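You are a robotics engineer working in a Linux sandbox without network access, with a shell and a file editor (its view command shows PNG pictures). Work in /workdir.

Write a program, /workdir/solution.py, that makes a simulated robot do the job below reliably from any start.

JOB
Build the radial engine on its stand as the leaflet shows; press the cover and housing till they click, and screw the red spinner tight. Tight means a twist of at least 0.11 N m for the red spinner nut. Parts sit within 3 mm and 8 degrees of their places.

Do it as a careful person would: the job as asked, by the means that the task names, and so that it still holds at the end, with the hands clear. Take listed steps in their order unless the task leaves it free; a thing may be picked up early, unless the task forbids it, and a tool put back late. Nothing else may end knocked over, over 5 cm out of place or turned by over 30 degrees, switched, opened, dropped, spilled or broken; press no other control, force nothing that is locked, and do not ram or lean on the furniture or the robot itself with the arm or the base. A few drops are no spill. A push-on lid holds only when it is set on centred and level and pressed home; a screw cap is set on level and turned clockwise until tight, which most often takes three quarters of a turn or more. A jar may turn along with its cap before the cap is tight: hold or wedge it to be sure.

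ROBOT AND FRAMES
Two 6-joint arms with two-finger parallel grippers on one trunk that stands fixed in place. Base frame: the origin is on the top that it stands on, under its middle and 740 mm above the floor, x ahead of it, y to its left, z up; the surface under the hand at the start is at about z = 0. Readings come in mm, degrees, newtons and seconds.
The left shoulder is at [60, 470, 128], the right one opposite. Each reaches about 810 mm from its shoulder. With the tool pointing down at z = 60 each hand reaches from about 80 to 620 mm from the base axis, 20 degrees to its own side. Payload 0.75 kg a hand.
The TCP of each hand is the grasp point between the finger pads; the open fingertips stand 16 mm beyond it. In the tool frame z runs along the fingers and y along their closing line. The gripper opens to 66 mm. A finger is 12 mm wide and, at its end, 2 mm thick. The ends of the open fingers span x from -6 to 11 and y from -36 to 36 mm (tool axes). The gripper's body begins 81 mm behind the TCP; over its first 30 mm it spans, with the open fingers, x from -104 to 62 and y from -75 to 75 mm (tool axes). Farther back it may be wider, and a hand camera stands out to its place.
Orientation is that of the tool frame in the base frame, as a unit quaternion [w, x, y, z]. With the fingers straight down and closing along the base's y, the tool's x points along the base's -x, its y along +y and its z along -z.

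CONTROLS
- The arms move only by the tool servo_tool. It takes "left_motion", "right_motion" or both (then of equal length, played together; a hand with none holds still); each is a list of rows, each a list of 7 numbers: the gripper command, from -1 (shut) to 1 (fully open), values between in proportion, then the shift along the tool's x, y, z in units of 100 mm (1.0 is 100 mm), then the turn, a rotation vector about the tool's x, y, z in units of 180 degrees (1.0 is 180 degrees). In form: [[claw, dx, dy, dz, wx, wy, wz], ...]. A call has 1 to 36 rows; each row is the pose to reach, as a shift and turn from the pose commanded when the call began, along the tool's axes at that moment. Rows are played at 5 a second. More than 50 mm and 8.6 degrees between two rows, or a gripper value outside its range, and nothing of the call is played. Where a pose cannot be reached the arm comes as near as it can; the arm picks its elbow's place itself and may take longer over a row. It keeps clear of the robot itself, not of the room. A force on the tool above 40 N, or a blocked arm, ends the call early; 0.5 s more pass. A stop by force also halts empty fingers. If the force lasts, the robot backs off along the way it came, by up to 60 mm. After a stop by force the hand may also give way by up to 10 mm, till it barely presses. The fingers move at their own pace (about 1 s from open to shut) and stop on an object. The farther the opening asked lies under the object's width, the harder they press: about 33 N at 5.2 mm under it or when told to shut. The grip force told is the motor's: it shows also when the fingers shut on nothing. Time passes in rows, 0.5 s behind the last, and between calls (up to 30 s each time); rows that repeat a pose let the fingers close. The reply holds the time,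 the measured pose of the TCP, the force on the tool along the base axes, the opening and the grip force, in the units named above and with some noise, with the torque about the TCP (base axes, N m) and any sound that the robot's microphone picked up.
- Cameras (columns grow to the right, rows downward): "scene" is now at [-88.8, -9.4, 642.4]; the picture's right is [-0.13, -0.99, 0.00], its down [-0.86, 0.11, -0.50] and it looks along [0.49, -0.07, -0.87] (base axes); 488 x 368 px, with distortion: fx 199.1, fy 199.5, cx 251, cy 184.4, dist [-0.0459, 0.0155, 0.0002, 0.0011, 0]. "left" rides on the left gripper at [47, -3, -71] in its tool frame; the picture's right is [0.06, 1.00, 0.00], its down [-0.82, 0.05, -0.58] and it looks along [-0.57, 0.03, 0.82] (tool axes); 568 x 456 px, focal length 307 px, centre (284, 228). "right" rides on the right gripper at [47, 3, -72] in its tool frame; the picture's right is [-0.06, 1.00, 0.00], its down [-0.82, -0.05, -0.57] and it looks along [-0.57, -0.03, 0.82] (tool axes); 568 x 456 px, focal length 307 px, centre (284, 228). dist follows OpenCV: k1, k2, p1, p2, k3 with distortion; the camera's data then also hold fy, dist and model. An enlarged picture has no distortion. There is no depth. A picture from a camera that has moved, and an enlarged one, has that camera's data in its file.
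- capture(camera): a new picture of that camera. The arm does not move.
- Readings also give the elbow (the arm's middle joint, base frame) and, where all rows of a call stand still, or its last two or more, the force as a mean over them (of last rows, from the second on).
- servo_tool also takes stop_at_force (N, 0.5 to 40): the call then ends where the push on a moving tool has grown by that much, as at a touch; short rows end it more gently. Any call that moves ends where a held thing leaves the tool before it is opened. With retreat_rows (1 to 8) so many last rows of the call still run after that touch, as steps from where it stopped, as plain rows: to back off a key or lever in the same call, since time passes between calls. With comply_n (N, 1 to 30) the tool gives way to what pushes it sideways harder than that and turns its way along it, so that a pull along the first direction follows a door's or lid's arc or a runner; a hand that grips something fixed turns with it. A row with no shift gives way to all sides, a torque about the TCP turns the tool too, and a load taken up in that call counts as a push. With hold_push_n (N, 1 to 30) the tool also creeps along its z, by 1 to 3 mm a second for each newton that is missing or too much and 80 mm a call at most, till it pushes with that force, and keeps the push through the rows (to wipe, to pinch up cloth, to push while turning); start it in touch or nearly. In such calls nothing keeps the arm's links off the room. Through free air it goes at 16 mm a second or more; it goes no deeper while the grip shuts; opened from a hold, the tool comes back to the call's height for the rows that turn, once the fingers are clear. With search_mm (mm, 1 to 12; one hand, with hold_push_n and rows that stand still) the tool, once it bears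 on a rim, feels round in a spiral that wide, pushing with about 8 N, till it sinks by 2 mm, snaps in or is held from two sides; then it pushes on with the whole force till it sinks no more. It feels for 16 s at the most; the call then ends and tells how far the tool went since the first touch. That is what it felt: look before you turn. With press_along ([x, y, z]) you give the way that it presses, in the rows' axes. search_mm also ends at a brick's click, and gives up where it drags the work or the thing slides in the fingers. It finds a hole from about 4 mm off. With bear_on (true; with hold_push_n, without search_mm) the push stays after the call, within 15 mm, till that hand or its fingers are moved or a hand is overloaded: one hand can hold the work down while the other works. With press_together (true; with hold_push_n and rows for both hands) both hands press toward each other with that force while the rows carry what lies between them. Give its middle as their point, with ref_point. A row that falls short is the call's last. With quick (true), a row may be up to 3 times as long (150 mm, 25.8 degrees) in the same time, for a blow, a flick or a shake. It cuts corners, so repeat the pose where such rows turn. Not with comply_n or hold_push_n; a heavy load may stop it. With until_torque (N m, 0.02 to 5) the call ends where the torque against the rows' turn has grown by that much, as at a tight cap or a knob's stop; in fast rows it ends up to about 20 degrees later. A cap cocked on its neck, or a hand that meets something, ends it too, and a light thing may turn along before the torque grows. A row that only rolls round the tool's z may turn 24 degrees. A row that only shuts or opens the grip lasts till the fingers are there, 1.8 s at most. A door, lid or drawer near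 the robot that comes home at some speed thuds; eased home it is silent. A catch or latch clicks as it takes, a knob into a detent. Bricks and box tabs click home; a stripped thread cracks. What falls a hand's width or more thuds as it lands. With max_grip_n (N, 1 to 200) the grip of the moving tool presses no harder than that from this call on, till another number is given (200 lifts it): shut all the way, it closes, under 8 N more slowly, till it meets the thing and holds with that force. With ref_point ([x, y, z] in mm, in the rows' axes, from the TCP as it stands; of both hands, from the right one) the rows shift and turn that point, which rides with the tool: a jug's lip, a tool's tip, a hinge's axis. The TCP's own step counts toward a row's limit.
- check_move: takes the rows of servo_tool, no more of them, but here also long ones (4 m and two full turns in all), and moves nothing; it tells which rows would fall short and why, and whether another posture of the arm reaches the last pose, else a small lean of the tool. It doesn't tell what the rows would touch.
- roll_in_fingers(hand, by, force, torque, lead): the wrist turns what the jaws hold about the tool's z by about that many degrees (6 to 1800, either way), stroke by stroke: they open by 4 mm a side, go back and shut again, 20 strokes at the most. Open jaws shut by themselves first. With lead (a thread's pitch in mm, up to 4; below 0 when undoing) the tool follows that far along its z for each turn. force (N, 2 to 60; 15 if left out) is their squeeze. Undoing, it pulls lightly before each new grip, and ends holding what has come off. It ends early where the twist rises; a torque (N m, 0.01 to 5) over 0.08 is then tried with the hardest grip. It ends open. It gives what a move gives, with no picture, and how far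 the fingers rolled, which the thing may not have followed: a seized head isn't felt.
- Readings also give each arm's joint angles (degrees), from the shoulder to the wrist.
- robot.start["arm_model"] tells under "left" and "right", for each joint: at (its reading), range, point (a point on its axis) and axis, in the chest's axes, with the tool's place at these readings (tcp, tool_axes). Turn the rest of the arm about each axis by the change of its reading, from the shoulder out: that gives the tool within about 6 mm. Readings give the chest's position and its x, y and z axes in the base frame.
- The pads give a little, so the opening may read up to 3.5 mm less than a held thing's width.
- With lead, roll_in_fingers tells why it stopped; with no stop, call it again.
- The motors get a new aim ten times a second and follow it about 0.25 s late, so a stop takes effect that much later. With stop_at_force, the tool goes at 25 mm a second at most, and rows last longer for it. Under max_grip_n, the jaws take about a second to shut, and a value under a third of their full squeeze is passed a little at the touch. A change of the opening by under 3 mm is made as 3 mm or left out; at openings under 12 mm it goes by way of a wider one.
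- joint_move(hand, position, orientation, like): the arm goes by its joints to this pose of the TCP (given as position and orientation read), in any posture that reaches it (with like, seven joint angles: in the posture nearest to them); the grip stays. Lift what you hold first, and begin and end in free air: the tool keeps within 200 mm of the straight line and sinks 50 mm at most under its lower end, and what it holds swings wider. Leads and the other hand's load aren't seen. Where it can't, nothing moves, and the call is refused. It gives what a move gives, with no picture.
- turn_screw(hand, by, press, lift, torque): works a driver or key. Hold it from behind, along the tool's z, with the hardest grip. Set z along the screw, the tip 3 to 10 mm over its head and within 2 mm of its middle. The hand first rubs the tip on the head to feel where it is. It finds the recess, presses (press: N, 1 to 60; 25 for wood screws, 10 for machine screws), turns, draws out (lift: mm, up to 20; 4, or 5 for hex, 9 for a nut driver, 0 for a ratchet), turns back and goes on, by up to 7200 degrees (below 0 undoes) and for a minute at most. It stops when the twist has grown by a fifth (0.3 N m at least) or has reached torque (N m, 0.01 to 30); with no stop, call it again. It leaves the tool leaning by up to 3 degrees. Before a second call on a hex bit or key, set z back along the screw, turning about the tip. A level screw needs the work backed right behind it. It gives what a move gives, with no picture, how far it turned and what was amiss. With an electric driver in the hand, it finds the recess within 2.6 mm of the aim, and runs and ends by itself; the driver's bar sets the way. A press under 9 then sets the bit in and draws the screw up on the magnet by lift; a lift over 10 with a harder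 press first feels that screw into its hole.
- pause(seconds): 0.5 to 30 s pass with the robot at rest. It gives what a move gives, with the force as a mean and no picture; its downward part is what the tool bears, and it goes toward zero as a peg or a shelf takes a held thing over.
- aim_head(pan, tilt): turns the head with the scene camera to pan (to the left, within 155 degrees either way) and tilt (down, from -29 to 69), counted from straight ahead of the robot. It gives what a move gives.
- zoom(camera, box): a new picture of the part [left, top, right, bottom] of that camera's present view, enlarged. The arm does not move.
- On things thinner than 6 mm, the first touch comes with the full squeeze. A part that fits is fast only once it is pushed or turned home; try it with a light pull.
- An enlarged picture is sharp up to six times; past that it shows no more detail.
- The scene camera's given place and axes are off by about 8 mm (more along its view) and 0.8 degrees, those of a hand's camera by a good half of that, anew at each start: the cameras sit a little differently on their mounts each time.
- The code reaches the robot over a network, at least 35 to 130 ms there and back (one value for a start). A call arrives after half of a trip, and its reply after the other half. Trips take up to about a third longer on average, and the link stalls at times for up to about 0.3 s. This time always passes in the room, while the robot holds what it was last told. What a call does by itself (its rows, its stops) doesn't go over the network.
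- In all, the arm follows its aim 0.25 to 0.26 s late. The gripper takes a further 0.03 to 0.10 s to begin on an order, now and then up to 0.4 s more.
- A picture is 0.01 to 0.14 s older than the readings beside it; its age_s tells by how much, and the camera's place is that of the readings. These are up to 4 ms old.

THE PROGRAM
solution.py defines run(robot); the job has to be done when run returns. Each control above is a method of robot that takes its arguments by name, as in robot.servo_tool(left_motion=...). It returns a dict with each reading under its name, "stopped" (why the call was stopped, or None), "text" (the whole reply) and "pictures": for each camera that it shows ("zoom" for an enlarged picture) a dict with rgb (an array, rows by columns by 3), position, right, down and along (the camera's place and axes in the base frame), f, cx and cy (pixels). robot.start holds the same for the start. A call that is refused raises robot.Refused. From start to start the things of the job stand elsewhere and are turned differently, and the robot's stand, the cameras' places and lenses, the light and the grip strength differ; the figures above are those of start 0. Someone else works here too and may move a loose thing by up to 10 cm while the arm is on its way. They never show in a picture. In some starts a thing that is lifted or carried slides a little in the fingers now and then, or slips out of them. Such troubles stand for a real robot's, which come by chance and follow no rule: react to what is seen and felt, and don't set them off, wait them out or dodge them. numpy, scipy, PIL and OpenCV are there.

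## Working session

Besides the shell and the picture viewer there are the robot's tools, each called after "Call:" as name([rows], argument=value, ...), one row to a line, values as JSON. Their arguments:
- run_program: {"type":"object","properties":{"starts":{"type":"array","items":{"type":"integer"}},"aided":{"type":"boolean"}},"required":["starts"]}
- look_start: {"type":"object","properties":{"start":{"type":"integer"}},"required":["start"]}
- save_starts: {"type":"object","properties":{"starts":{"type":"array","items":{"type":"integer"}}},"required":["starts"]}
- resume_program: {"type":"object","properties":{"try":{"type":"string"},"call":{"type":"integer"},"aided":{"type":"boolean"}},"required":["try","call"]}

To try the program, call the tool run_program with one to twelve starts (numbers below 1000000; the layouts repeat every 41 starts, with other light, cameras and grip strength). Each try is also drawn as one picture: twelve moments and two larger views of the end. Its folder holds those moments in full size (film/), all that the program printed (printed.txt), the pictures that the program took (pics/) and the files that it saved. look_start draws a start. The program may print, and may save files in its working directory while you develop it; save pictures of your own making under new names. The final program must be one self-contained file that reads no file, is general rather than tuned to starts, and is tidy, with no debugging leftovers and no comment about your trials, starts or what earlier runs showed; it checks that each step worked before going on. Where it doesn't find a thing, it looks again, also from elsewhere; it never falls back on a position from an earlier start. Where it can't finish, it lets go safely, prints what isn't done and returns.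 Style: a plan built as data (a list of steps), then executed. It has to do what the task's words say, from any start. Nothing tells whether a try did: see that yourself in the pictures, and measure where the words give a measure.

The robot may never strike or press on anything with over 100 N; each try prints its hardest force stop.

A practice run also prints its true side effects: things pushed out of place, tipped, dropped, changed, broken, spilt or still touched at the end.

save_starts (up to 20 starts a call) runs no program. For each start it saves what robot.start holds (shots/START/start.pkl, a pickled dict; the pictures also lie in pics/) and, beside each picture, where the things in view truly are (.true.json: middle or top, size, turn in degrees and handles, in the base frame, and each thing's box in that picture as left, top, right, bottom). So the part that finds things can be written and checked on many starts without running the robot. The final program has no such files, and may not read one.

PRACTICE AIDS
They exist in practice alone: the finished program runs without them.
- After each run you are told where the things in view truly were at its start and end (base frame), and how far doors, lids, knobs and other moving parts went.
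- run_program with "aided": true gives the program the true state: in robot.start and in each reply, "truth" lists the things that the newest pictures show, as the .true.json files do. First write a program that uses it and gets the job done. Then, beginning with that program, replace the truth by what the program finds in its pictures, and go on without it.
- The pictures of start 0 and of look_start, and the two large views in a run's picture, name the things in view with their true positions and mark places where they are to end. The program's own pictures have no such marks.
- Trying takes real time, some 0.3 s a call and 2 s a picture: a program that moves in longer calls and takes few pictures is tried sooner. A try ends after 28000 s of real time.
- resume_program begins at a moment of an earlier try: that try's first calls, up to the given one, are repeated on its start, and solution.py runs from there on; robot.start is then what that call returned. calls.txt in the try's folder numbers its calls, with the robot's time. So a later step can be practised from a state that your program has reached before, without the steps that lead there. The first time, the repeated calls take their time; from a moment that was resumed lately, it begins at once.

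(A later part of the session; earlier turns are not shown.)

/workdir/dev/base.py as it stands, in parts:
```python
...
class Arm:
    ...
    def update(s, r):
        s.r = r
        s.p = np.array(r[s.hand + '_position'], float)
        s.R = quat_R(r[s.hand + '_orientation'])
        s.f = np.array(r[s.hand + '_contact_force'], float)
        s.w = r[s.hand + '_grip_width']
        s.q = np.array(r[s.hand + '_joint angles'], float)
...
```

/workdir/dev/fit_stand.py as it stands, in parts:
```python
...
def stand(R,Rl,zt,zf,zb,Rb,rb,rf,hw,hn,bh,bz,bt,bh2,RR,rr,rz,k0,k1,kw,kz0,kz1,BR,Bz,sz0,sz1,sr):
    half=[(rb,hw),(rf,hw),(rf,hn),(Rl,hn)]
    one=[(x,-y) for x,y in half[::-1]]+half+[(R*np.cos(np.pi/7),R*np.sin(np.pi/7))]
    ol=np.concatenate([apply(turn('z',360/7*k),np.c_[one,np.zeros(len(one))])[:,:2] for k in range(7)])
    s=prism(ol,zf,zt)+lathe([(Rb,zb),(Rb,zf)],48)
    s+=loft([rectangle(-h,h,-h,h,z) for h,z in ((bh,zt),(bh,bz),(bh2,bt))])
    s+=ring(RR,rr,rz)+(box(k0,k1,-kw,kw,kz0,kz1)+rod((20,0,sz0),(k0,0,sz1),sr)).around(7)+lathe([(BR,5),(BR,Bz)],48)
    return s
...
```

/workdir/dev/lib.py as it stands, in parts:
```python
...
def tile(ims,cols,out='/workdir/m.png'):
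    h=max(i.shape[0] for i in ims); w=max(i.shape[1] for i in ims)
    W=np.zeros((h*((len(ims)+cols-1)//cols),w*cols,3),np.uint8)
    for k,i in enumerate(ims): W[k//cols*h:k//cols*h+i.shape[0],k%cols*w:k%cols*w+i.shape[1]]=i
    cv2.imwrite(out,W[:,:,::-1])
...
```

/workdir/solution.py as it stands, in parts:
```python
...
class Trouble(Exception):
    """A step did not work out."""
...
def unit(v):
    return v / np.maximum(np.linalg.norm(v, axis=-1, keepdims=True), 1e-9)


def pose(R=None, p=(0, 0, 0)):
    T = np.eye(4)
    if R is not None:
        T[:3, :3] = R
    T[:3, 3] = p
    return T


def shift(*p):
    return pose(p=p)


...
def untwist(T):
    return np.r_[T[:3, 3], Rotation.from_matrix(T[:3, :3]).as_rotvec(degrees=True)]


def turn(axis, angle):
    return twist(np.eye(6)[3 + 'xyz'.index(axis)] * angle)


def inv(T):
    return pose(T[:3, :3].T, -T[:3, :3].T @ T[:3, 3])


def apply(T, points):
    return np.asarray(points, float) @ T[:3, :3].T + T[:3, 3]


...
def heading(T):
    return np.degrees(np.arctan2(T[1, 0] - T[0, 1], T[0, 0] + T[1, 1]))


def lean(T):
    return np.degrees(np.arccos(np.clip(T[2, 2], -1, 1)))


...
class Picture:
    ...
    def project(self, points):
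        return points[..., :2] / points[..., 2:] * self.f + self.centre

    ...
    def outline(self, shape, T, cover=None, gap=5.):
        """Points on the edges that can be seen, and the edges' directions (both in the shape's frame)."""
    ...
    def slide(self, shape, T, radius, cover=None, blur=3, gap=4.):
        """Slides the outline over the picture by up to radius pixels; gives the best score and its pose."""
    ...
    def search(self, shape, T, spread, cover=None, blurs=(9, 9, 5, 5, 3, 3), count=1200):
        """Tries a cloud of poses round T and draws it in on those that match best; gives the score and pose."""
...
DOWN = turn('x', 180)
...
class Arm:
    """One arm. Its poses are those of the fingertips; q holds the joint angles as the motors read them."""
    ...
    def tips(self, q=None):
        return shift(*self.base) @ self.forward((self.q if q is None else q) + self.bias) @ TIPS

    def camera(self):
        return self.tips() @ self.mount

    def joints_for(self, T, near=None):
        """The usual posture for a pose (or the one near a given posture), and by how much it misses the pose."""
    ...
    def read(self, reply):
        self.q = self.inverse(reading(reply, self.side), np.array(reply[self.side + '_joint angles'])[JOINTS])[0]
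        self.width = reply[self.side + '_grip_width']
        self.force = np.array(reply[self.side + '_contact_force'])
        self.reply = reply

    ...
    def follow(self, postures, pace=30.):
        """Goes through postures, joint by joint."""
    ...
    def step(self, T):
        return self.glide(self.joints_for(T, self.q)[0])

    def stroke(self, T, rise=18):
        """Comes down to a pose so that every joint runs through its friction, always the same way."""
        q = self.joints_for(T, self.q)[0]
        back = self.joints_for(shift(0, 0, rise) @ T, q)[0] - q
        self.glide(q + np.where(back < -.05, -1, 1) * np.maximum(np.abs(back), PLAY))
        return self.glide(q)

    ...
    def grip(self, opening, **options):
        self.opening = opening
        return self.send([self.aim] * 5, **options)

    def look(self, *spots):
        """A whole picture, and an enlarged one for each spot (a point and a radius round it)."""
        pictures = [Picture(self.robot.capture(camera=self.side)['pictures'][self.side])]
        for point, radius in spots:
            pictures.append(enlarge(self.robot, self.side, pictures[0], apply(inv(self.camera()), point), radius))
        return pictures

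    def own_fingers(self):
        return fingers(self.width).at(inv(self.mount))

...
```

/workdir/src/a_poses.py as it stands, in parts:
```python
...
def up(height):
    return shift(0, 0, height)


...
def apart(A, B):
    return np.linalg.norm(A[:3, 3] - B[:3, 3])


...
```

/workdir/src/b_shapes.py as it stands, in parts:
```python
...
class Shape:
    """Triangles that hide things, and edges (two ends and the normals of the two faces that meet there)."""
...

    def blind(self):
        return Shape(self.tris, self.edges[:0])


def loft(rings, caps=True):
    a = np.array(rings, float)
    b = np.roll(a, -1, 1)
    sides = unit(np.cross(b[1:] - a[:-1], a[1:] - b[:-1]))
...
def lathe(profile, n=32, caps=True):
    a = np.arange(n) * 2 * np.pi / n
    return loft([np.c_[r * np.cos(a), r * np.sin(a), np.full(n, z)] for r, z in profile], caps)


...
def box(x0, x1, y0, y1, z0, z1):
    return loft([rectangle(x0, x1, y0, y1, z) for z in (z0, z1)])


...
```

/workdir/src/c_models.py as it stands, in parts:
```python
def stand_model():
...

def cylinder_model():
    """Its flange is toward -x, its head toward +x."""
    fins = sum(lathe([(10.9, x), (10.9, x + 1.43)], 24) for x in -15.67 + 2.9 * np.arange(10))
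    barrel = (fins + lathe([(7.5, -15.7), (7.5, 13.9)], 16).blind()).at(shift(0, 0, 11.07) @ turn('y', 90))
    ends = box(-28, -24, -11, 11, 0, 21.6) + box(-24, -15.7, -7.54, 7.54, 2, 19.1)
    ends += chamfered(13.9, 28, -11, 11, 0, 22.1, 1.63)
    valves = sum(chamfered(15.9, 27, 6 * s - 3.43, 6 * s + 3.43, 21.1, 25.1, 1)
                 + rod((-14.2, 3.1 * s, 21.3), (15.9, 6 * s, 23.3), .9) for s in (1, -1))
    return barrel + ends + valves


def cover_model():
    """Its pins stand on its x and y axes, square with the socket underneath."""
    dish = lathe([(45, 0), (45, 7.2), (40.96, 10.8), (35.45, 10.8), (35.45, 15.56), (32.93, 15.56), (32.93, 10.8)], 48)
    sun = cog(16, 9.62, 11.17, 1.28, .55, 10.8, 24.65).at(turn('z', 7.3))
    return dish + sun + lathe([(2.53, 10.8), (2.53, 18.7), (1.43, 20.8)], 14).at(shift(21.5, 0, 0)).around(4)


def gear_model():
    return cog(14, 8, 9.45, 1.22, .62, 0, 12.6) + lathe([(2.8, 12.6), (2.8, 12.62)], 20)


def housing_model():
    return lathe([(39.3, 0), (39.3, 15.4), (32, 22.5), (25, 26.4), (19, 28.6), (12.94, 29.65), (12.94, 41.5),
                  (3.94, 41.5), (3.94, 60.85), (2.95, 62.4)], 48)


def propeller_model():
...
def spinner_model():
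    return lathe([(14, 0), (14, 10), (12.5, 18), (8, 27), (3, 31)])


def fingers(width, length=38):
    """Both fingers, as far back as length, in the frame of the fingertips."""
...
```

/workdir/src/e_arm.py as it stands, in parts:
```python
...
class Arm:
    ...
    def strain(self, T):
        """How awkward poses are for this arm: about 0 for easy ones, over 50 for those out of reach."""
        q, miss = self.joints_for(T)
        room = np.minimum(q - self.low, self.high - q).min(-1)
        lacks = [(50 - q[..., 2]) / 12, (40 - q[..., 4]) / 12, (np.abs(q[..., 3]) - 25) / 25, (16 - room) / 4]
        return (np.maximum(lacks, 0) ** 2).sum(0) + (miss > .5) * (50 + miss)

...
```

```bash
cd /workdir && python3 - <<'EOF'
s=open('src/b_shapes.py').read()
s=s.replace("""    def blind(self):
        return Shape(self.tris, self.edges[:0])
""","""    def blind(self):
        return Shape(self.tris, self.edges[:0])

    def points(self):
        corners = np.concatenate([self.tris.reshape(-1, 3), self.tris.mean(1)])
        return corners[np.unique(np.round(corners / 4), axis=0, return_index=True)[1]]
""")
open('src/b_shapes.py','w').write(s)
s=open('src/c_models.py').read()
old=s[s.index("def cylinder_model"):s.index("    ends = box(-28")]
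new='''def cylinder_model(finned=True):
    """Its flange is toward -x, its head toward +x."""
    barrel = lathe([(r, x) for r in [7.5 if finned else 10.9] for x in (-15.7, 13.9)], 16).blind()
    if finned:
        barrel += sum(lathe([(10.9, x), (10.9, x + 1.43)], 24) for x in -15.67 + 2.9 * np.arange(10))
'''
s=s.replace(old,new).replace("    return barrel + ends + valves","    return barrel.at(up(11.07) @ turn('y', 90)) + ends + valves")
open('src/c_models.py','w').write(s)
EOF
cat > src/f_parts.py <<'EOF'
# ---------------------------------------------------------------- the parts and the ways to hold them

BOARD = 5.
STAND = stand_model()


@dataclass(eq=False)
class Kind:
    name: str
    shape: Shape
    plain: Shape    # what is counted on of it, once it is fitted
    seats: list     # its places, in the stand's frame
    ways: int       # in how many headings it fits a place
    depth: float    # how far it slides down into its place
    slack: float    # how far off its place it still finds its way in
    hold: tuple     # where the fingertips go
    width: float
    headings: range
    tilts: tuple = (-26, -18, -10, 0, 10, 18, 26)
    key: tuple = (0, 0, 0)

    def __post_init__(self):
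        self.points = self.shape.points()
        self.height, self.radius = self.points[:, 2].max(), np.hypot(*self.points[:, :2].T).max()
        self.middle = np.array([0, 0, self.height / 2])
        self.turns = np.array([turn('z', 360 / self.ways * k) for k in range(self.ways)])
        self.grasps = np.array([shift(*self.hold) @ turn('z', way) @ turn('y', tilt) @ DOWN
                                for way in self.headings for tilt in self.tilts])


def circle(n, radius, z):
    return [turn('z', 360 / n * k) @ shift(radius, 0, z) for k in range(n)]


CYLINDER = Kind('cylinder', cylinder_model(), cylinder_model(False), circle(7, 62, 45), 1, 21.6, .35,
                (-3, 0, 5), 21.8, range(0, 360, 180), key=(-26, 0, 0))
COVER = Kind('cover', cover_model(), cover_model(), [up(66.6)], 4, 7.4, .7,
             (0, 0, 14.5), 22.3, range(45, 360, 90))
GEAR = Kind('gear', gear_model(), lathe([(9.4, 0), (9.4, 12.6)], 12).blind(), circle(4, 21.5, 77.4), 24, 10, .7,
            (0, 0, 5.5), 18.9, range(0, 360, 15))
HOUSING = Kind('housing', housing_model(), housing_model(), [up(77.4)], 12, 5, .7,
               (0, 0, 33), 25.9, range(0, 360, 30))
PROPELLER = Kind('propeller', propeller_model(), propeller_model().blind(), [up(118.9) @ turn('z', 90)], 2, 21, .7,
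                 (0, 0, 4), 26, range(0, 360, 180))
SPINNER = Kind('spinner', spinner_model(), spinner_model().blind(), [up(133)], 12, 7, .7,
               (0, 0, 5), 28, range(0, 360, 30), tilts=(0,))
KINDS = [CYLINDER, COVER, GEAR, HOUSING, PROPELLER, SPINNER]


@dataclass(eq=False)
class Part:
    kind: Kind
    pose: np.ndarray

    def points(self):
        return apply(self.pose, self.kind.points)


def back(distance):
    """Draws a pose of the fingertips back along the fingers."""
    return up(-distance)


def clearance(T, points, opening):
    """For poses of the fingertips: about how far the nearest of the points keeps from the gripper."""
    T = np.asarray(T, np.float32)
    near = np.linalg.norm(points[:, :2] - T[..., :2, 3].reshape(-1, 2).mean(0), axis=1) < 220
    points = np.r_[points[near], [[0, 0, -999]]].astype(np.float32)
    x, y, z = np.moveaxis((points - T[..., None, :3, 3]) @ T[..., :3, :3], -1, 0)
    y = np.abs(y)
    solids = [(x - 5 + .2 * z, .36 * z - 5 - x, y - opening / 2 - 1.5 + .46 * z, z),
              (x - 20, -28 - x, y - opening / 2 - 45, z + 42),
              (x - 68, -x, y - 30, z + 70),
              (x - 60, -108 - x, y - 76, z + 95)]
    return np.min([np.max(sides, 0).min(-1) for sides in solids], 0)


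def crowding(T, points, opening):
    return (np.clip(5 - clearance(T, points, opening), 0, 12) / 1.5) ** 2


def off_the_board(T, opening):
    """Draws poses of the fingertips back until both fingers keep above the board."""
    lowest = T[..., 2, 3] - 5 * np.abs(T[..., 2, 0]) - (opening / 2 + 1.5) * np.abs(T[..., 2, 1])
    T = T.copy()
    T[..., :3, 3] += T[..., :3, 2] * (np.maximum(BOARD + 1.5 - lowest, 0) / T[..., 2, 2])[..., None]
    return T


EOF
cat > src/h_job.py <<'EOF'
# ---------------------------------------------------------------- the job

FAIR = .5


class Job:
    """What is known of the bench, and the steps of the work."""

    def __init__(self, robot):
        self.robot = robot
        self.arms = {side: Arm(robot, side) for side in ('left', 'right')}
        self.busy = list(self.arms.values())
        self.stand = None
        self.loose, self.fitted = [], []
        self.engine, self.engine_points = STAND, STAND.points()

    # ------------------------------------------------------------ getting about

    def travel(self, arm, T, load=None):
        """Goes to a pose, high enough on the way for the hand and its load to clear everything."""
        self.park(but=arm)
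        self.busy = [arm]
        postures = np.linspace(arm.q, arm.joints_for(T)[0], 16)
        path = arm.tips(postures)
        need = np.full(len(path), 85.)
        if self.stand is not None:
            points = apply(self.stand, self.engine_points)
            distance = np.linalg.norm(points[:, :2] - path[:, None, :2, 3], axis=2)
            above = np.select([distance < 55 + (load.radius if load else 0), distance < 160], [12, -30], -999)
            need = np.maximum(need, (points[:, 2] + above).max(1))
        need = np.max([need, np.r_[need[1:], 0], np.r_[0, need[:-1]]], 0) + (load.hold[2] + 3 if load else 0)
        path[:, 2, 3] = np.maximum(path[:, 2, 3], need)
        if not arm.follow([*arm.joints_for(path, postures)[0], postures[-1]]):
            raise Trouble(f'the {arm.side} arm was held up on its way')

    def park(self, but=None):
        for arm in [arm for arm in self.busy if arm is not but]:
            self.busy = [arm]
            self.travel(arm, shift(260, 600 * arm.sign, 260) @ turn('z', 180 + 30 * arm.sign) @ DOWN)
            self.busy = []

    def begin(self):
        for arm in self.arms.values():
            self.busy = [arm]
            arm.step(arm.tips())
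            self.park()

    def home_in(self, arm, T, start, tolerance):
        """Repeats the stroke from start to T, and corrects it, until it ends close enough."""
        for count in range(1, 6):
            arm.trim += arm.stroke(T, start) * max(1 / count, .5)
            if apart(arm.tips(), T) < tolerance:
                break

    # ------------------------------------------------------------ looking

    def calibrate(self, side):
        """Finds out how the hand's camera sits, and how the readings are off, from several views of the stand."""
        arm = self.arms[side]
        self.travel(arm, shift(270, 250 * arm.sign, 170) @ turn('z', 180 - 45 * arm.sign) @ DOWN)
        pictures, shape, given = arm.look((apply(arm.tips(), [0, 0, -5]), 32)), fingers(arm.width), inv(arm.mount)
        seen = pictures[0].search(shape, given, (6, 4, 6, .4, .4, .4), blurs=(13, 13, 9, 9, 5, 5, 3, 3))[1]
        arm.rough_mount = arm.mount = inv(refine(pictures, shape, seen, (6, 6, 6, .4, .4, .4), prior=given)[1])
        for way, tilt, distance in ((125, 10, 230), (50, 5, 220), (200, 5, 220), (125, 30, 200), (-20, -15, 210),
                                    (160, 10, 190)):
            sight = apply(arm.mount, unit(np.array([0, -.25, 1])) * distance)
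            self.travel(arm, shift(*self.stand[:2, 3], 55) @ turn('z', way * arm.sign) @ turn('y', tilt) @ DOWN
                        @ shift(*-sight))
            pictures, cover = arm.look(), arm.own_fingers()
            seen = pictures[0].slide(STAND, inv(arm.camera()) @ self.stand, 70, cover, 5)[1]
            seen = pictures[0].search(STAND, seen, (3, 3, 6, 3, 3, 4), cover)[1]
            share, seen = refine(pictures, STAND, seen, (20, 20, 20, 9, 9, 9), cover)
            if share > FAIR:
                arm.calibrate(seen, self.stand)
        if len(arm.sightings) < 3:
            raise Trouble(f'the {side} hand does not see the stand')

    def sight(self, arm, pictures, kind, T, spread, cover):
        """Where a part is that is thought to be near T, or None."""
        given = inv(arm.camera()) @ T
        share, seen = refine(pictures, kind.shape, pictures[0].search(kind.shape, given, spread, cover)[1],
                             (9, 9, 9, 5, 5, 9), cover)
        return arm.camera() @ seen if share > FAIR else None

    def locate(self, arm, part):
        """Takes a close look at a loose part."""
        kind = part.kind
        pictures, cover = arm.look((apply(part.pose, kind.middle), min(kind.radius, 50) + 18)), arm.own_fingers()
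        rough = arm.camera() @ pictures[0].slide(kind.shape, inv(arm.camera()) @ part.pose, 36, cover)[1]
        found = self.sight(arm, pictures, kind, rough, (2, 2, 3, 4, 4, 6), cover)
        if found is None:
            raise Trouble(f'the {kind.name} is not where it was')
        part.pose = found

    def in_hand(self, arm, kind, held, pictures):
        """The pose of the held part, seen from the fingertips."""
        found = None
        if abs(arm.width - kind.width + 1.3) < 3.5:
            found = self.sight(arm, pictures, kind, arm.tips() @ held, (2, 1.5, 2, 3, 5, 4), arm.own_fingers())
        if found is None:
            raise Trouble(f'the {kind.name} is not held properly')
        return inv(arm.tips()) @ found

    def see_engine(self, arm, pictures, cover):
        """Brings the pose of the stand up to date, as this arm sees it."""
        given = inv(arm.camera()) @ self.stand
        seen = pictures[0].search(self.engine, given, (2, 2, 2, .7, .7, 1), cover)[1]
        share, seen = refine(pictures, self.engine, seen, (5, 5, 5, 1, 1, 3), cover)
        if share < FAIR - .1:
            raise Trouble('the stand cannot be made out')
        self.stand = arm.camera() @ seen

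    def see_both(self, arm, kind, held, seat):
        """Looks at the held part and at the engine under it; gives the part's pose in the hand."""
        pictures = arm.look((apply(self.stand @ seat, np.add(kind.key, [0, 0, kind.depth + 4])),
                             28 if kind.radius < 35 else 60))
        held = self.in_hand(arm, kind, held, pictures)
        self.see_engine(arm, pictures, arm.own_fingers() + kind.shape.at(inv(arm.mount) @ held))
        return held

    # ------------------------------------------------------------ choosing

    def obstacles(self, but=None):
        return np.concatenate([apply(self.stand, self.engine_points)]
                              + [part.points() for part in self.loose if part is not but])

    def pick_costs(self, arm, part, T=None):
        """For each grasp, how awkward it is to take the part (or to take it if it lay at T)."""
        kind, opening = part.kind, part.kind.width + 12
        wanted = (part.pose if T is None else T) @ kind.grasps
        at = off_the_board(wanted, opening)
        return (arm.strain(at) + arm.strain(at @ back(50)) + crowding(at, self.obstacles(but=part), opening)
                + (np.linalg.norm((at - wanted)[:, :3, 3], axis=1) / 2) ** 2 + (lean(kind.grasps @ DOWN) / 20) ** 2)

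    def seat_costs(self, arm, kind, seat, grasps):
        """For each heading and grasp, how awkward it is to fit the part."""
        at = (self.stand @ seat @ kind.turns)[:, None] @ grasps
        return (arm.strain(at) + arm.strain(up(kind.depth + 18) @ at)
                + crowding(at, apply(self.stand, self.engine_points), kind.width + 3))

    def free_seats(self, kind):
        return [seat for seat in kind.seats if not any(apart(seat, part.pose) < 5 for part in self.fitted)]

    def choose(self, kind):
        """The part to fit next, its place, the arm and the grasp, and what that costs."""
        parts, seats = [part for part in self.loose if part.kind is kind], self.free_seats(kind)
        if not parts:
            raise Trouble(f'no loose {kind.name} is in sight')
        arms = list(self.arms.values())
        picks = np.array([[self.pick_costs(arm, part) for arm in arms] for part in parts])
        places = np.array([[self.seat_costs(arm, kind, seat, kind.grasps).min(0) for arm in arms] for seat in seats])
        costs = picks[:, None] + places
        best = costs.min((2, 3))
        i, j = min(zip(*linear_sum_assignment(np.minimum(best, 30))), key=lambda pair: best[pair])
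        a, g = np.unravel_index(costs[i, j].argmin(), costs[i, j].shape)
        return parts[i], seats[j], arms[a], g, best[i, j]

    # ------------------------------------------------------------ handling

    def pick(self, arm, part, grasp):
        """Takes a loose part and lifts it; gives its pose in the hand."""
        kind = part.kind
        room = clearance(part.pose @ grasp, self.obstacles(but=part), kind.width)
        arm.opening = kind.width + np.clip(2 * room - 8, 8, 18)
        self.travel(arm, part.pose @ grasp @ back(50))
        before = part.pose
        self.locate(arm, part)
        spin = -heading(inv(before) @ part.pose) if kind.ways > 4 else 0
        at = off_the_board(part.pose @ turn('z', spin) @ grasp, arm.opening)
        above = max(kind.height - kind.hold[2], 12) + 4
        self.home_in(arm, at @ back(above), at @ back(above + 20), 1.5)
        arm.step(at)
        if apart(arm.tips(), at) > 5:
            raise Trouble(f'the fingers do not get round the {kind.name}')
        held = inv(arm.tips()) @ part.pose
        arm.grip(0)
        arm.step(up(45) @ at)
        held = self.in_hand(arm, kind, held, arm.look((apply(arm.tips() @ held, kind.middle), min(kind.radius, 50) + 8)))
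        self.loose.remove(part)
        return held

    def insert(self, arm, kind, held, seat):
        """Lowers the held part onto the mouth of its place until it slips in; gives its pose in the hand."""
        def at(height, aside=(0, 0)):
            return self.stand @ seat @ shift(*aside, kind.depth + height) @ inv(held)

        def miss():
            return apply(inv(self.stand @ seat) @ arm.tips() @ held, kind.key) - kind.key - [0, 0, kind.depth]

        self.travel(arm, at(18), kind)
        self.home_in(arm, at(6), at(24), 1.5)
        for attempt in range(8):
            held = self.see_both(arm, kind, held, seat)
            self.home_in(arm, at(3), at(21), 1)
            aside = np.zeros(2)
            for count in range(10):
                arm.stroke(at(0, aside), at(18, aside))
                if np.linalg.norm(miss()[:2]) < kind.slack * (1 + count / 10):
                    break
                aside -= .5 * miss()[:2]
            arm.step(at(-4, aside))
            if miss()[2] < -2.2:
                arm.step(at(-kind.depth - 1.5, aside))
                held = self.see_both(arm, kind, held, seat)
                return held
            arm.step(at(1, aside))
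        raise Trouble(f'the {kind.name} does not find its way in')

    def let_go(self, arm, kind):
        arm.grip(kind.width + 9)
        arm.step(arm.tips() @ back(25))
        arm.step(arm.tips() @ back(25))

    def fit(self, kind):
        """Fits one more part of a kind."""
        part, seat, arm, g, cost = self.choose(kind)
        held = self.pick(arm, part, kind.grasps[g])
        seat = seat @ kind.turns[self.seat_costs(arm, kind, seat, inv(held)).argmin()]
        held = self.insert(arm, kind, held, seat)
        self.let_go(arm, kind)
        pictures = arm.look()
        self.see_engine(arm, pictures, arm.own_fingers() + kind.plain.at(inv(arm.camera()) @ self.stand @ seat))
        found = self.sight(arm, pictures, kind, self.stand @ seat, (1, 1, 2, 2, 2, 2),
                           arm.own_fingers() + self.engine.at(inv(arm.camera()) @ self.stand))
        if found is not None: print('  FITTED', untwist(inv(self.stand @ seat) @ found))
        self.fitted.append(Part(kind, seat))
        self.engine += kind.plain.at(seat)
        self.engine_points = self.engine.points()


EOF
cat > dev/common.py <<'EOF'
import pickle,time,os,sys,functools
np.set_printoptions(precision=2,suppress=True,linewidth=200)
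def draw(pic,shape,T,cover=None,scale=1,col=(0,255,0),im=None,gamma=.7):
    if im is None:
        im=cv2.resize(pic.rgb,None,fx=scale,fy=scale,interpolation=cv2.INTER_CUBIC); im=(255*(im/255.)**gamma).astype(np.uint8)
    if shape is None: return im
    P,D=pic.outline(shape,T,cover,gap=5/scale)
    for u in pic.project(apply(T,P))*scale: cv2.circle(im,(int(u[0]*8-4),int(u[1]*8-4)),4,col,-1,cv2.LINE_AA,3)
    return im
CALLS=[0]; LAST={}
def _name(shape):
    for k in KINDS:
        if shape is k.shape: return k.name
    return 'fingers' if len(shape.tris)<100 else 'stand'
_refine=refine
def refine(pictures,shape,T,spread,cover=None,*a,**k):
    share,T1=_refine(pictures,shape,T,spread,cover,*a,**k)
    who=sys._getframe(1).f_code.co_name
    if who not in QUIET:
        print(f'   [{CALLS[0]}] {who} {_name(shape)} {share:.2f}')
        if LAST.get('pic') is not pictures[0]: LAST.update(pic=pictures[0],ims=[draw(p,None,None) for p in pictures],n=0)
        for p,im in zip(pictures,LAST['ims']): draw(p,shape,T1,cover,1,((0,255,0),(255,0,255),(0,255,255))[LAST['n']%3],im)
        LAST['n']+=1; cv2.imwrite(f'd{CALLS[0]:04d}.jpg',np.hstack([cv2.resize(i,tuple(pictures[0].size)) for i in LAST['ims']])[:,:,::-1],[1,80])
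    return share,T1
QUIET=['detect','verify']
class Spy:
    def __init__(s,robot): s.r=robot; s.start=robot.start; s.Refused=robot.Refused; s.truth=robot.start.get('truth')
    def __getattr__(s,n):
        def call(**k):
            CALLS[0]+=1; rep=getattr(s.r,n)(**k)
            if rep.get('truth') and n=='capture': s.truth=rep['truth']
            odd=[l for l in rep['text'].split('\n') if l and not l.startswith(('left_','right_','chest','head','t:','left joints','right joints'))] if n not in('capture','zoom') else []
            if odd: print(f'   [{CALLS[0]}] {n} SAYS',odd)
            return rep
        return call
def trace(cls,name,fmt=None):
    f=getattr(cls,name)
    @functools.wraps(f)
    def g(self,*a,**k):
        r=f(self,*a,**k); fmt(self,a,r); return r
    setattr(cls,name,g)
def _mv(name):
    def f(arm,a,r):
        fr=sys._getframe(2); L=fr.f_locals
        if 'miss' in L and callable(L['miss']): print(f'   [{CALLS[0]}] {name} miss',L['miss'](),'F',arm.force)
        elif VERBOSE: print(f'   [{CALLS[0]}] {name} {fr.f_code.co_name}',untwist(inv(a[0])@arm.tips()),arm.trim)
    return f
VERBOSE=False
trace(Arm,'stroke',_mv('stroke')); trace(Arm,'step',_mv('step'))
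trace(Arm,'grip',lambda arm,a,r: print(f'   [{CALLS[0]}] grip',a,arm.width))
trace(Job,'choose',lambda j,a,r: print(f'[{CALLS[0]}] t={r[2].reply["t"]} CHOOSE',a[0].name,untwist(r[0].pose),'seat',round(float(heading(r[1]))),r[2].side,'grasp',a[0].headings[r[3]//len(a[0].tilts)],a[0].tilts[r[3]%len(a[0].tilts)],'cost',round(r[4],1)))
trace(Job,'in_hand',lambda j,a,r: print('   held',untwist(inv(r)@DOWN),'change',untwist(inv(a[2])@r)))
trace(Job,'see_both',lambda j,a,r: print('   both: stand',untwist(j.stand),'rel',untwist(inv(j.stand@a[3]@shift(*a[1].key))@a[0].tips()@r@shift(*a[1].key))-[0,0,a[1].depth,0,0,0]))
trace(Job,'calibrate',lambda j,a,r: print('   calibrated',a,j.arms[a[0]].bias,j.arms[a[0]].base,untwist(j.arms[a[0]].mount@inv(j.arms[a[0]].rough_mount))))
NAMES={'finned cylinder':CYLINDER,'planet gear':GEAR,'crankcase cover':COVER,'blue gear housing':HOUSING,'wooden propeller':PROPELLER,'red spinner nut':SPINNER}
def true_parts(truth):
    out=[]
    for t in truth:
        if t['name'] in NAMES:
            k=NAMES[t['name']]; out.append(Part(k,shift(*t['centre'])@turn('z',t['yaw'])@up(-t['size'][2]/2)))
    return out
def save(name,job):
    st={k:v for k,v in job.__dict__.items() if k not in('robot','arms','busy','loose','fitted','engine')}
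    arms={s:{k:v for k,v in a.__dict__.items() if k not in('robot','reply')} for s,a in job.arms.items()}
    pickle.dump((st,arms,[a.side for a in job.busy],[(p.kind.name,p.pose) for p in job.loose],[(p.kind.name,p.pose) for p in job.fitted],CALLS[0]),open(f'{name}_{CALLS[0]}.pkl','wb'))
def load(robot,path):
    st,arms,busy,loose,fitted,CALLS[0]=pickle.load(open(path,'rb')); job=Job.__new__(Job); job.__dict__.update(st); job.robot=robot; job.arms={}
    for s,d in arms.items():
        a=job.arms[s]=Arm.__new__(Arm); a.__dict__.update(d); a.robot=robot; a.reply=robot.start
    K={k.name:k for k in KINDS}; job.busy=[job.arms[s] for s in busy]; job.loose=[Part(K[n],T) for n,T in loose]; job.fitted=[Part(K[n],T) for n,T in fitted]
    job.engine=sum([STAND]+[p.kind.plain.at(p.pose) for p in job.fitted]); return job
EOF
cat > dev/x10.py <<'EOF'
def run(robot):
    t0=time.time(); robot=Spy(robot); job=Job(robot); job.begin(); robot.aim_head(pan=0,tilt=56); robot.capture(camera='scene')
    job.stand=shift(370.3,15.1,0); job.loose=true_parts(robot.truth); print(len(job.loose))
    job.calibrate('right'); job.calibrate('left'); save('s',job)
    for k in range(7):
        job.fit(CYLINDER); save('s',job); print('real',time.time()-t0)
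EOF
cat > mk.sh <<'EOF'
#!/bin/bash
cd /workdir; cat src/[a-y]_*.py dev/common.py "$@" > solution.py
EOF
./mk.sh dev/x10.py
cat > dev/t2.py <<'EOF'
from lib import *
exec(open('dev/common.py').read())
class R: pass
for s in range(20):
    r=R(); r.start=pickle.load(open(f'shots/{s}/start.pkl','rb'))
    job=Job(r); job.stand=shift(370.3,15.1,0); job.loose=true_parts(json.load(open(f'shots/{s}/pics/000_scene.true.json'))['things']); out=[]; t=time.time()
    for kind in KINDS:
        for k in kind.seats:
            try: part,seat,arm,g,cost=Job.choose.__wrapped__(job,kind)
            except Trouble: out.append('none'); continue
            out.append(f'{kind.name[:2]}{arm.side[0].upper()}{cost:.0f}'+(str(part.pose[:2,3].astype(int)) if cost>12 else ''))
            job.loose.remove(part); job.fitted.append(Part(kind,seat)); job.engine+=kind.plain.at(seat); job.engine_points=job.engine.points()
    print(s,round(time.time()-t),*out)
EOF
OMP_NUM_THREADS=1 python3 dev/t2.py
```

```text
0 20 cyL0 cyL0 cyL0 cyL0 cyL5 cyL5 cyL9 coR0 geR35[ 331 -182] geR36[ 319 -429] geR42[ 404 -396] none hoR1 prR59[ 171 -311] spL145[256 -90]
1 21 cyL0 cyL0 cyL0 cyL0 cyL5 cyL5 cyL9 coR0 geR35[ 363 -116] geR35[ 368 -412] geR36[ 410 -427] geR42[ 484 -253] hoR1 prR57[ 219 -228] spL27[219  72]
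2 20 cyL0 cyL0 cyL0 cyL0 cyL5 cyL5 cyL9 coR0 geR35[ 484 -105] geR35[ 516 -236] geR41[ 350 -405] none hoR1 prR57[ 212 -173] spL27[194  -5]
3 23 cyL0 cyL0 cyL0 cyL0 cyL5 cyL5 cyL9 coR0 geR35[ 323 -243] geR35[ 525 -371] geL41[481  54] geR41[ 323 -399] hoR1 prR64[ 176 -316] spL27[277 250]
4 24 cyL0 cyL0 cyL0 cyL0 cyL5 cyL5 cyL9 coR0 geR35[ 344 -107] geR35[ 343 -394] geR35[ 485 -283] geR42[ 381 -337] hoR1 prR57[ 244 -371] spL27[213 264]
5 22 cyL0 cyL0 cyL0 cyL0 cyL5 cyL5 cyL9 coR0 geL35[379 141] geR35[ 448 -272] geR35[ 402 -404] geR41[ 326 -255] hoR1 prR58[242 -64] spL27[132  72]
6 22 cyL0 cyL0 cyL0 cyL0 cyL5 cyL5 cyL9 coR0 geR35[ 524 -275] geL35[485  76] geR41[ 315 -301] none hoR1 prR58[ 236 -181] spL27[203 128]
7 23 cyL0 cyL0 cyL0 cyL0 cyL5 cyL5 cyL9 coR0 geR35[504 -48] geR35[ 351 -398] geR35[ 389 -260] geR42[ 372 -344] hoR1 prR57[ 189 -264] spL27[226 263]
8 24 cyL0 cyL0 cyL0 cyL0 cyL5 cyR5 cyL5 coR0 geL35[330 172] geR35[ 312 -349] geR35[ 359 -384] geR42[ 533 -244] hoR1 prR57[ 197 -212] spL27[249 105]
9 22 cyL0 cyL0 cyL0 cyL0 cyL5 cyL5 cyL9 coR0 geR35[ 336 -130] geR35[ 396 -344] geR35[ 364 -391] geR41[ 348 -264] hoR1 prR57[ 205 -229] spL27[184 -42]
10 20 cyL0 cyL0 cyL0 cyL0 cyR2 cyL5 cyL5 coR0 geR35[ 460 -109] geR35[ 312 -402] geR35[ 527 -262] geR42[ 452 -401] hoR1 prR57[ 227 -374] spL27[225 383]
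11 22 cyL0 cyL0 cyL0 cyL0 cyL5 cyL5 cyL9 coR0 geR35[ 326 -160] geR35[ 519 -341] geR38[ 532 -301] geR42[ 339 -404] hoR1 prR58[180 -21] spL27[236 457]
12 22 cyL0 cyL0 cyL0 cyL0 cyL5 cyL5 cyL14[243  91] coR0 geR35[ 317 -118] geR35[ 417 -382] geR35[ 360 -378] geR42[ 415 -422] hoR1 prR57[ 197 -255] spL27[230 -59]
13 22 cyL0 cyL0 cyL0 cyL0 cyR0 cyL5 cyL5 coR0 geR35[ 462 -350] geR35[ 314 -201] geR39[493 -31] geR42[ 476 -402] hoR1 prR58[ 181 -259] spL32[230 -89]
14 22 cyL0 cyL0 cyL0 cyL0 cyL5 cyL5 cyL9 coR0 geR35[ 441 -107] geR35[ 387 -295] geR35[ 328 -273] geR41[ 402 -361] hoR1 prR57[ 210 -275] spL27[195  93]
15 25 cyL0 cyL0 cyL0 cyL0 cyL5 cyR5 cyL15[513 385] coR0 geR35[334 -99] geR35[ 447 -400] geR35[ 349 -284] geR41[ 403 -320] hoR1 prR57[ 193 -260] spL27[157  95]
16 25 cyL0 cyL0 cyL0 cyL0 cyL5 cyL5 cyL9 coR0 geR35[ 351 -202] geR35[ 398 -249] geR35[ 313 -266] geR42[ 527 -282] hoR1 prR57[ 186 -189] spL27[116 236]
17 24 cyL0 cyL0 cyL0 cyL0 cyL5 cyL5 cyL9 coR0 geR35[ 356 -189] geR35[ 316 -267] geR36[ 333 -427] geR42[ 372 -413] hoR1 prR58[220 -37] spL27[208 240]
18 23 cyL0 cyL0 cyL0 cyL0 cyL5 cyL5 cyR16[487 -11] coR0 geR35[363 -98] geR35[ 526 -376] geR35[ 527 -275] geR42[ 371 -392] hoR1 prR57[ 247 -334] spL27[253  14]
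19 22 cyL0 cyL0 cyL0 cyL0 cyL5 cyL9 cyL15[454 157] coR0 geL35[495  87] geR35[ 370 -376] geR36[ 531 -300] geR42[ 472 -295] hoR1 prR57[ 181 -253] spR478[ 299 -110]
```

```bash
cd /workdir && python3 - <<'EOF'
s=open('src/f_parts.py').read()
old=s[s.index("def clearance("):s.index("def off_the_board")]
new='''def clearance(T, points, width, opening):
    """For poses of the fingertips: about how far the nearest of the points keeps from the gripper."""
    T = np.asarray(T, np.float32)
    offset = points - T[..., :3, 3].reshape(-1, 3).mean(0)
    near = (np.hypot(*offset[:, :2].T) < np.where(offset[:, 2] > 15, 200, 65)) & (offset[:, 2] > -14)
    points = np.r_[points[near], [[0, 0, -999]]].astype(np.float32)
    x, y, z = np.moveaxis((points - T[..., None, :3, 3]) @ T[..., :3, :3], -1, 0)
    y = np.abs(y)
    solids = [(x - 5 + .2 * z, .36 * z - 5 - x, y - opening / 2 - 1.5 + .46 * z, width / 2 - y, z),
              (x - 20, -28 - x, y - opening / 2 - 45, z + 42),
              (x - 68, -x, y - 30, z + 70),
              (x - 60, -108 - x, y - 76, z + 95)]
    return np.min([np.max(sides, 0).min(-1) for sides in solids], 0)


def shortfall(room, wanted):
    return (np.clip(wanted - room, 0, 14) / 1.5) ** 2


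'''
s=s.replace(old,new)
open('src/f_parts.py','w').write(s)
s=open('src/h_job.py').read()
old=s[s.index("    def pick_costs"):s.index("    def free_seats")]
new='''    def pick_costs(self, arm, kind, wanted, obstacles):
        """How awkward it is to take a part, or to put it down, with the fingertips at these poses."""
        at = off_the_board(wanted, kind.width + 12)
        return (arm.strain(at) + arm.strain(at @ back(50)) + np.linalg.norm((at - wanted)[:, :3, 3], axis=1) ** 2 / 4
                + shortfall(clearance(at, obstacles, kind.width, kind.width + 10), 5) + (lean(at @ DOWN) / 25) ** 2)

    def seat_costs(self, arm, kind, at):
        """How awkward it is to fit a part with the fingertips at these poses."""
        room = clearance(at, apply(self.stand, self.engine_points), kind.width, kind.width + 3)
        return arm.strain(at) + arm.strain(up(kind.depth + 18) @ at) + shortfall(room, 2.5) + (lean(at @ DOWN) / 25) ** 2

'''
s=s.replace(old,new)
s=s.replace("""        picks = np.array([[self.pick_costs(arm, part) for arm in arms] for part in parts])
        places = np.array([[self.seat_costs(arm, kind, seat, kind.grasps).min(0) for arm in arms] for seat in seats])
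        costs = picks[:, None] + places
""","""        picks = np.array([[self.pick_costs(arm, kind, part.pose @ kind.grasps, self.obstacles(but=part))
                           for arm in arms] for part in parts])
        places = np.array([[self.seat_costs(arm, kind, self.stand @ seat @ kind.grasps).reshape(kind.ways, -1).min(0)
                            for arm in arms] for seat in seats])
        costs = picks[:, None] + np.tile(places, kind.ways)
""")
s=s.replace("room = clearance(part.pose @ grasp, self.obstacles(but=part), kind.width)","room = clearance(part.pose @ grasp, self.obstacles(but=part), kind.width, kind.width)")
s=s.replace("self.seat_costs(arm, kind, seat, inv(held)).argmin()","self.seat_costs(arm, kind, self.stand @ seat @ kind.turns @ inv(held)).argmin()")
open('src/h_job.py','w').write(s)
s=open('dev/t2.py').read()
s=s.replace("{cost:.0f}'+","{cost:.0f}/{kind.tilts[g%len(kind.tilts)]}'+")
open('dev/t2.py','w').write(s)
EOF
./mk.sh dev/x10.py; OMP_NUM_THREADS=1 python3 dev/t2.py
```

```text
0 2 cyL0/0 cyL0/0 cyL0/0 cyL0/0 cyL1/18 cyL1/18 cyL1/18 coR0/10 geR0/-10 geR1/-10 geR1/18 none hoR1/-10 prR2/-18 spL125/0[256 -90]
1 2 cyL0/0 cyL0/0 cyL0/0 cyL0/0 cyL1/18 cyL1/18 cyL1/-10 coR0/10 geR0/10 geR1/-10 geR1/18 geR2/-18 hoR1/-10 prR1/-18 spL6/0
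2 1 cyL0/0 cyL0/0 cyL0/0 cyL0/0 cyL1/18 cyL1/18 cyL1/18 coR0/10 geR0/10 geR0/-10 geR1/18 none hoR1/-10 prR1/-18 spL6/0
3 2 cyL0/0 cyL0/0 cyL0/0 cyL0/0 cyL1/18 cyL1/18 cyL1/18 coR0/10 geR0/-10 geR0/-10 geR2/-18 geL8/-26 hoR1/-10 prR5/-10 spL6/0
4 2 cyL0/0 cyL0/0 cyL0/0 cyL0/0 cyL1/18 cyL1/18 cyL1/-10 coR0/10 geR0/-10 geR0/-10 geR1/18 geR2/-18 hoR1/-10 prR1/-18 spL6/0
5 1 cyL0/0 cyL0/0 cyL0/0 cyL0/0 cyL1/18 cyL1/18 cyL1/18 coR0/10 geL0/0 geR0/-10 geR0/-10 geR2/18 hoR1/-10 prR1/-18 spL6/0
6 2 cyL0/0 cyL0/0 cyL0/0 cyL0/0 cyL1/18 cyL1/18 cyL1/18 coR0/10 geR0/-10 geR0/-10 geL1/-10 none hoR1/-10 prR1/-18 spL6/0
7 2 cyL0/0 cyL0/0 cyL0/0 cyL0/0 cyL1/18 cyL1/18 cyL1/18 coR0/10 geR0/-10 geR0/-10 geR1/18 geR2/-18 hoR1/-10 prR1/-18 spL6/0
8 2 cyL0/0 cyL0/0 cyL0/0 cyL0/0 cyL1/18 cyL1/18 cyL1/18 coR0/10 geL0/0 geR0/-10 geR1/-10 geR2/-18 hoR1/-10 prR1/-18 spL6/0
9 2 cyL0/0 cyL0/0 cyL0/0 cyL0/0 cyL1/18 cyL1/18 cyL1/18 coR0/10 geR0/-10 geR0/-10 geR1/18 geR2/18 hoR1/-10 prR1/-18 spL6/0
10 2 cyL0/0 cyL0/0 cyL0/0 cyL0/0 cyL1/18 cyL1/18 cyL1/18 coR0/10 geR0/-10 geR0/-10 geR1/18 geR2/-18 hoR1/-10 prR1/-18 spL6/0
11 2 cyL0/0 cyL0/0 cyL0/0 cyL0/0 cyL1/18 cyL1/18 cyL1/18 coR0/10 geR0/-10 geR1/-10 geR1/18 geR2/-18 hoR1/-10 prL0/-10 spL6/0
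12 2 cyL0/0 cyL0/0 cyL0/0 cyL0/0 cyL1/18 cyL1/18 cyL1/18 coR0/10 geR0/-10 geR0/-10 geR1/18 geR2/-18 hoR1/-10 prR1/-18 spL6/0
13 2 cyL0/0 cyR0/0 cyL0/0 cyL0/0 cyL0/0 cyL1/18 cyL1/18 coR0/10 geR0/-10 geR1/-18 geR2/-18 geR6/-26 hoR1/-10 prR1/-18 spL11/0
14 2 cyL0/0 cyL0/0 cyL0/0 cyL1/18 cyL1/18 cyL1/18 cyL20/-26[446 139] coR0/10 geR0/-10 geR0/-10 geR1/18 geR2/18 hoR1/-10 prR1/-18 spL6/0
15 2 cyL0/0 cyL0/0 cyL0/0 cyL0/0 cyR0/10 cyL1/-10 cyL2/18 coR0/10 geR0/-10 geR0/10 geR1/18 geR2/18 hoR1/-10 prR1/-18 spL6/0
16 2 cyL0/0 cyL0/0 cyL0/0 cyL0/0 cyL1/18 cyL1/18 cyL1/18 coR0/10 geR0/-10 geR0/-10 geR1/18 geR2/18 hoR1/-10 prR1/-18 spL6/0
17 2 cyL0/0 cyL0/0 cyL0/0 cyL0/0 cyL1/18 cyL1/18 cyL1/18 coR0/10 geR0/-10 geR1/-10 geR1/18 geR2/-18 hoR1/-10 prR1/-18 spL6/0
18 2 cyL0/0 cyL0/0 cyL0/0 cyL0/0 cyL1/18 cyL1/18 cyR23/-26[487 -11] coR0/10 geR0/10 geR0/-10 geR1/18 geR2/-18 hoR1/-10 prR1/-18 spL6/0
19 2 cyL0/0 cyL0/0 cyL0/0 cyL0/0 cyL1/18 cyL1/18 cyL1/-10 coR0/10 geR0/-10 geL0/10 geR1/-10 geR1/18 hoR1/-10 prR1/-18 spR457/0[ 299 -110]
```

Call:
run_program(starts=[0,1], aided=true)

```text
start 0: the program crashed; ended at 24 s after 14 calls; force stops 1, the hardest at 42 N; side effects: radial stand is still touched; picture: runs/017_start0/film.png
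truly, at the start (base frame, mm): finned cylinder middle [412.0, 372.0, 18.0], turned -37.0 degrees; finned cylinder middle [519.0, 304.0, 17.0], turned 137.0 degrees; finned cylinder middle [423.0, 230.0, 18.0], turned 6.0 degrees; finned cylinder middle [315.0, 415.0, 18.0], turned -14.0 degrees; finned cylinder middle [310.0, 301.0, 18.0], turned -84.0 degrees; finned cylinder middle [320.0, 209.0, 18.0], turned 93.0 degrees; finned cylinder middle [225.0, 386.0, 18.0], turned -36.0 degrees; planet gear middle [331.0, -182.0, 12.0], turned -91.0 degrees; planet gear middle [319.0, -429.0, 7.0], turned 159.0 degrees; planet gear middle [404.0, -396.0, 12.0], turned -107.0 degrees; wooden propeller middle [171.0, -311.0, 9.0], turned -166.0 degrees; crankcase cover middle [434.0, -141.0, 18.0], turned -2.0 degrees; blue gear housing middle [482.0, -351.0, 37.0], turned 112.0 degrees; red spinner nut middle [256.0, -90.0, 21.0], turned 94.0 degrees; engine stand middle [372.0, 15.0, 40.0], turned -90.0 degrees; cream work board middle [355.0, 15.0, 3.0], turned -90.0 degrees
truly, at the end (base frame, mm): finned cylinder middle [412.0, 372.0, 18.0], turned -37.0 degrees; finned cylinder middle [519.0, 304.0, 17.0], turned 137.0 degrees; finned cylinder middle [423.0, 230.0, 18.0], turned 6.0 degrees; finned cylinder middle [315.0, 415.0, 18.0], turned -14.0 degrees; finned cylinder middle [310.0, 301.0, 18.0], turned -84.0 degrees; finned cylinder middle [320.0, 209.0, 18.0], turned 93.0 degrees; finned cylinder middle [225.0, 386.0, 18.0], turned -36.0 degrees; planet gear middle [331.0, -182.0, 12.0], turned -91.0 degrees; planet gear middle [404.0, -396.0, 12.0], turned -107.0 degrees; wooden propeller middle [171.0, -311.0, 9.0], turned -166.0 degrees; crankcase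 cover middle [434.0, -141.0, 18.0], turned -2.0 degrees; blue gear housing middle [482.0, -351.0, 37.0], turned 112.0 degrees; red spinner nut middle [256.0, -90.0, 21.0], turned 94.0 degrees; engine stand middle [381.0, 5.0, 40.0], turned -114.0 degrees; cream work board middle [355.0, 15.0, 3.0], turned -90.0 degrees; red tray middle [300.0, 665.0, 14.0], turned -90.0 degrees
14
   [9] calibrate fingers 0.88
   [11] calibrate stand 0.72
   [13] calibrate stand 0.55
   [14] servo_tool SAYS ['stops so far: 1, the hardest at 42 N', 'stopped in row 21 (right hand): the force on the tool passed its limit at 42 N (the readings are from after the stop); the commanded pose is now the measured one']
Traceback (most recent call last):
  File "solution.py", line 976, in run
    job.calibrate('right'); job.calibrate('left'); save('s',job)
    ~~~~~~~~~~~~~^^^^^^^^^
  File "solution.py", line 941, in g
    r=f(self,*a,**k); fmt(self,a,r); return r
  File "solution.py", line 739, in calibrate
    self.travel(arm, shift(*self.stand[:2, 3], 55) @ turn('z', way * arm.sign) @ turn('y', tilt) @ DOWN
    ~~~~~~~~~~~^^^^^^^^^^^^^^^^^^^^^^^^^^^^^^^^^^^^^^^^^^^^^^^^^^^^^^^^^^^^^^^^^^^^^^^^^^^^^^^^^^^^^^^^
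  File "solution.py", line 706, in travel
    raise Trouble(f'the {arm.side} arm was held up on its way')
<run_path>.Trouble: the right arm was held up on its way

start 1: the program crashed; ended at 23 s after 14 calls; force stops 1, the hardest at 43 N; side effects: none; picture: runs/017_start1/film.png
truly, at the start (base frame, mm): finned cylinder middle [472.0, 289.0, 18.0], turned 92.0 degrees; finned cylinder middle [421.0, 304.0, 18.0], turned -54.0 degrees; finned cylinder middle [491.0, 121.0, 18.0], turned 111.0 degrees; finned cylinder middle [509.0, 403.0, 17.0], turned 176.0 degrees; finned cylinder middle [390.0, 388.0, 18.0], turned 76.0 degrees; finned cylinder middle [398.0, 163.0, 18.0], turned 144.0 degrees; finned cylinder middle [198.0, 255.0, 18.0], turned -84.0 degrees; planet gear middle [363.0, -116.0, 12.0], turned -69.0 degrees; planet gear middle [410.0, -427.0, 7.0], turned -31.0 degrees; planet gear middle [484.0, -253.0, 12.0], turned 129.0 degrees; planet gear middle [368.0, -412.0, 12.0], turned -74.0 degrees; wooden propeller middle [219.0, -228.0, 12.0], turned -41.0 degrees; crankcase cover middle [464.0, -156.0, 18.0], turned 84.0 degrees; blue gear housing middle [502.0, -362.0, 37.0], turned 135.0 degrees; red spinner nut middle [219.0, 72.0, 21.0], turned -23.0 degrees; engine stand middle [372.0, 15.0, 40.0], turned -90.0 degrees
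truly, at the end (base frame, mm): finned cylinder middle [472.0, 289.0, 18.0], turned 92.0 degrees; finned cylinder middle [421.0, 304.0, 18.0], turned -54.0 degrees; finned cylinder middle [491.0, 121.0, 18.0], turned 111.0 degrees; finned cylinder middle [509.0, 403.0, 17.0], turned 176.0 degrees; finned cylinder middle [390.0, 388.0, 18.0], turned 76.0 degrees; finned cylinder middle [398.0, 163.0, 18.0], turned 144.0 degrees; finned cylinder middle [198.0, 255.0, 18.0], turned -84.0 degrees; planet gear middle [363.0, -116.0, 12.0], turned -69.0 degrees; planet gear middle [410.0, -427.0, 7.0], turned -31.0 degrees; planet gear middle [484.0, -253.0, 12.0], turned 129.0 degrees; planet gear middle [368.0, -412.0, 12.0], turned -74.0 degrees; wooden propeller middle [219.0, -228.0, 12.0], turned -41.0 degrees; crankcase cover middle [464.0, -156.0, 18.0], turned 84.0 degrees; blue gear housing middle [502.0, -362.0, 37.0], turned 135.0 degrees; red spinner nut middle [219.0, 72.0, 21.0], turned -23.0 degrees; engine stand middle [382.0, 15.0, 40.0], turned -103.0 degrees
15
   [9] calibrate fingers 0.93
   [11] calibrate stand 0.76
   [13] calibrate stand 0.73
   [14] servo_tool SAYS ['stops so far: 1, the hardest at 43 N', 'stopped in row 21 (right hand): the force on the tool passed its limit at 43 N (the readings are from after the stop); the commanded pose is now the measured one']
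Traceback (most recent call last):
  File "solution.py", line 976, in run
    job.calibrate('right'); job.calibrate('left'); save('s',job)
    ~~~~~~~~~~~~~^^^^^^^^^
  File "solution.py", line 941, in g
    r=f(self,*a,**k); fmt(self,a,r); return r
  File "solution.py", line 739, in calibrate
    self.travel(arm, shift(*self.stand[:2, 3], 55) @ turn('z', way * arm.sign) @ turn('y', tilt) @ DOWN
    ~~~~~~~~~~~^^^^^^^^^^^^^^^^^^^^^^^^^^^^^^^^^^^^^^^^^^^^^^^^^^^^^^^^^^^^^^^^^^^^^^^^^^^^^^^^^^^^^^^^
  File "solution.py", line 706, in travel
    raise Trouble(f'the {arm.side} arm was held up on its way')
<run_path>.Trouble: the right arm was held up on its way
```

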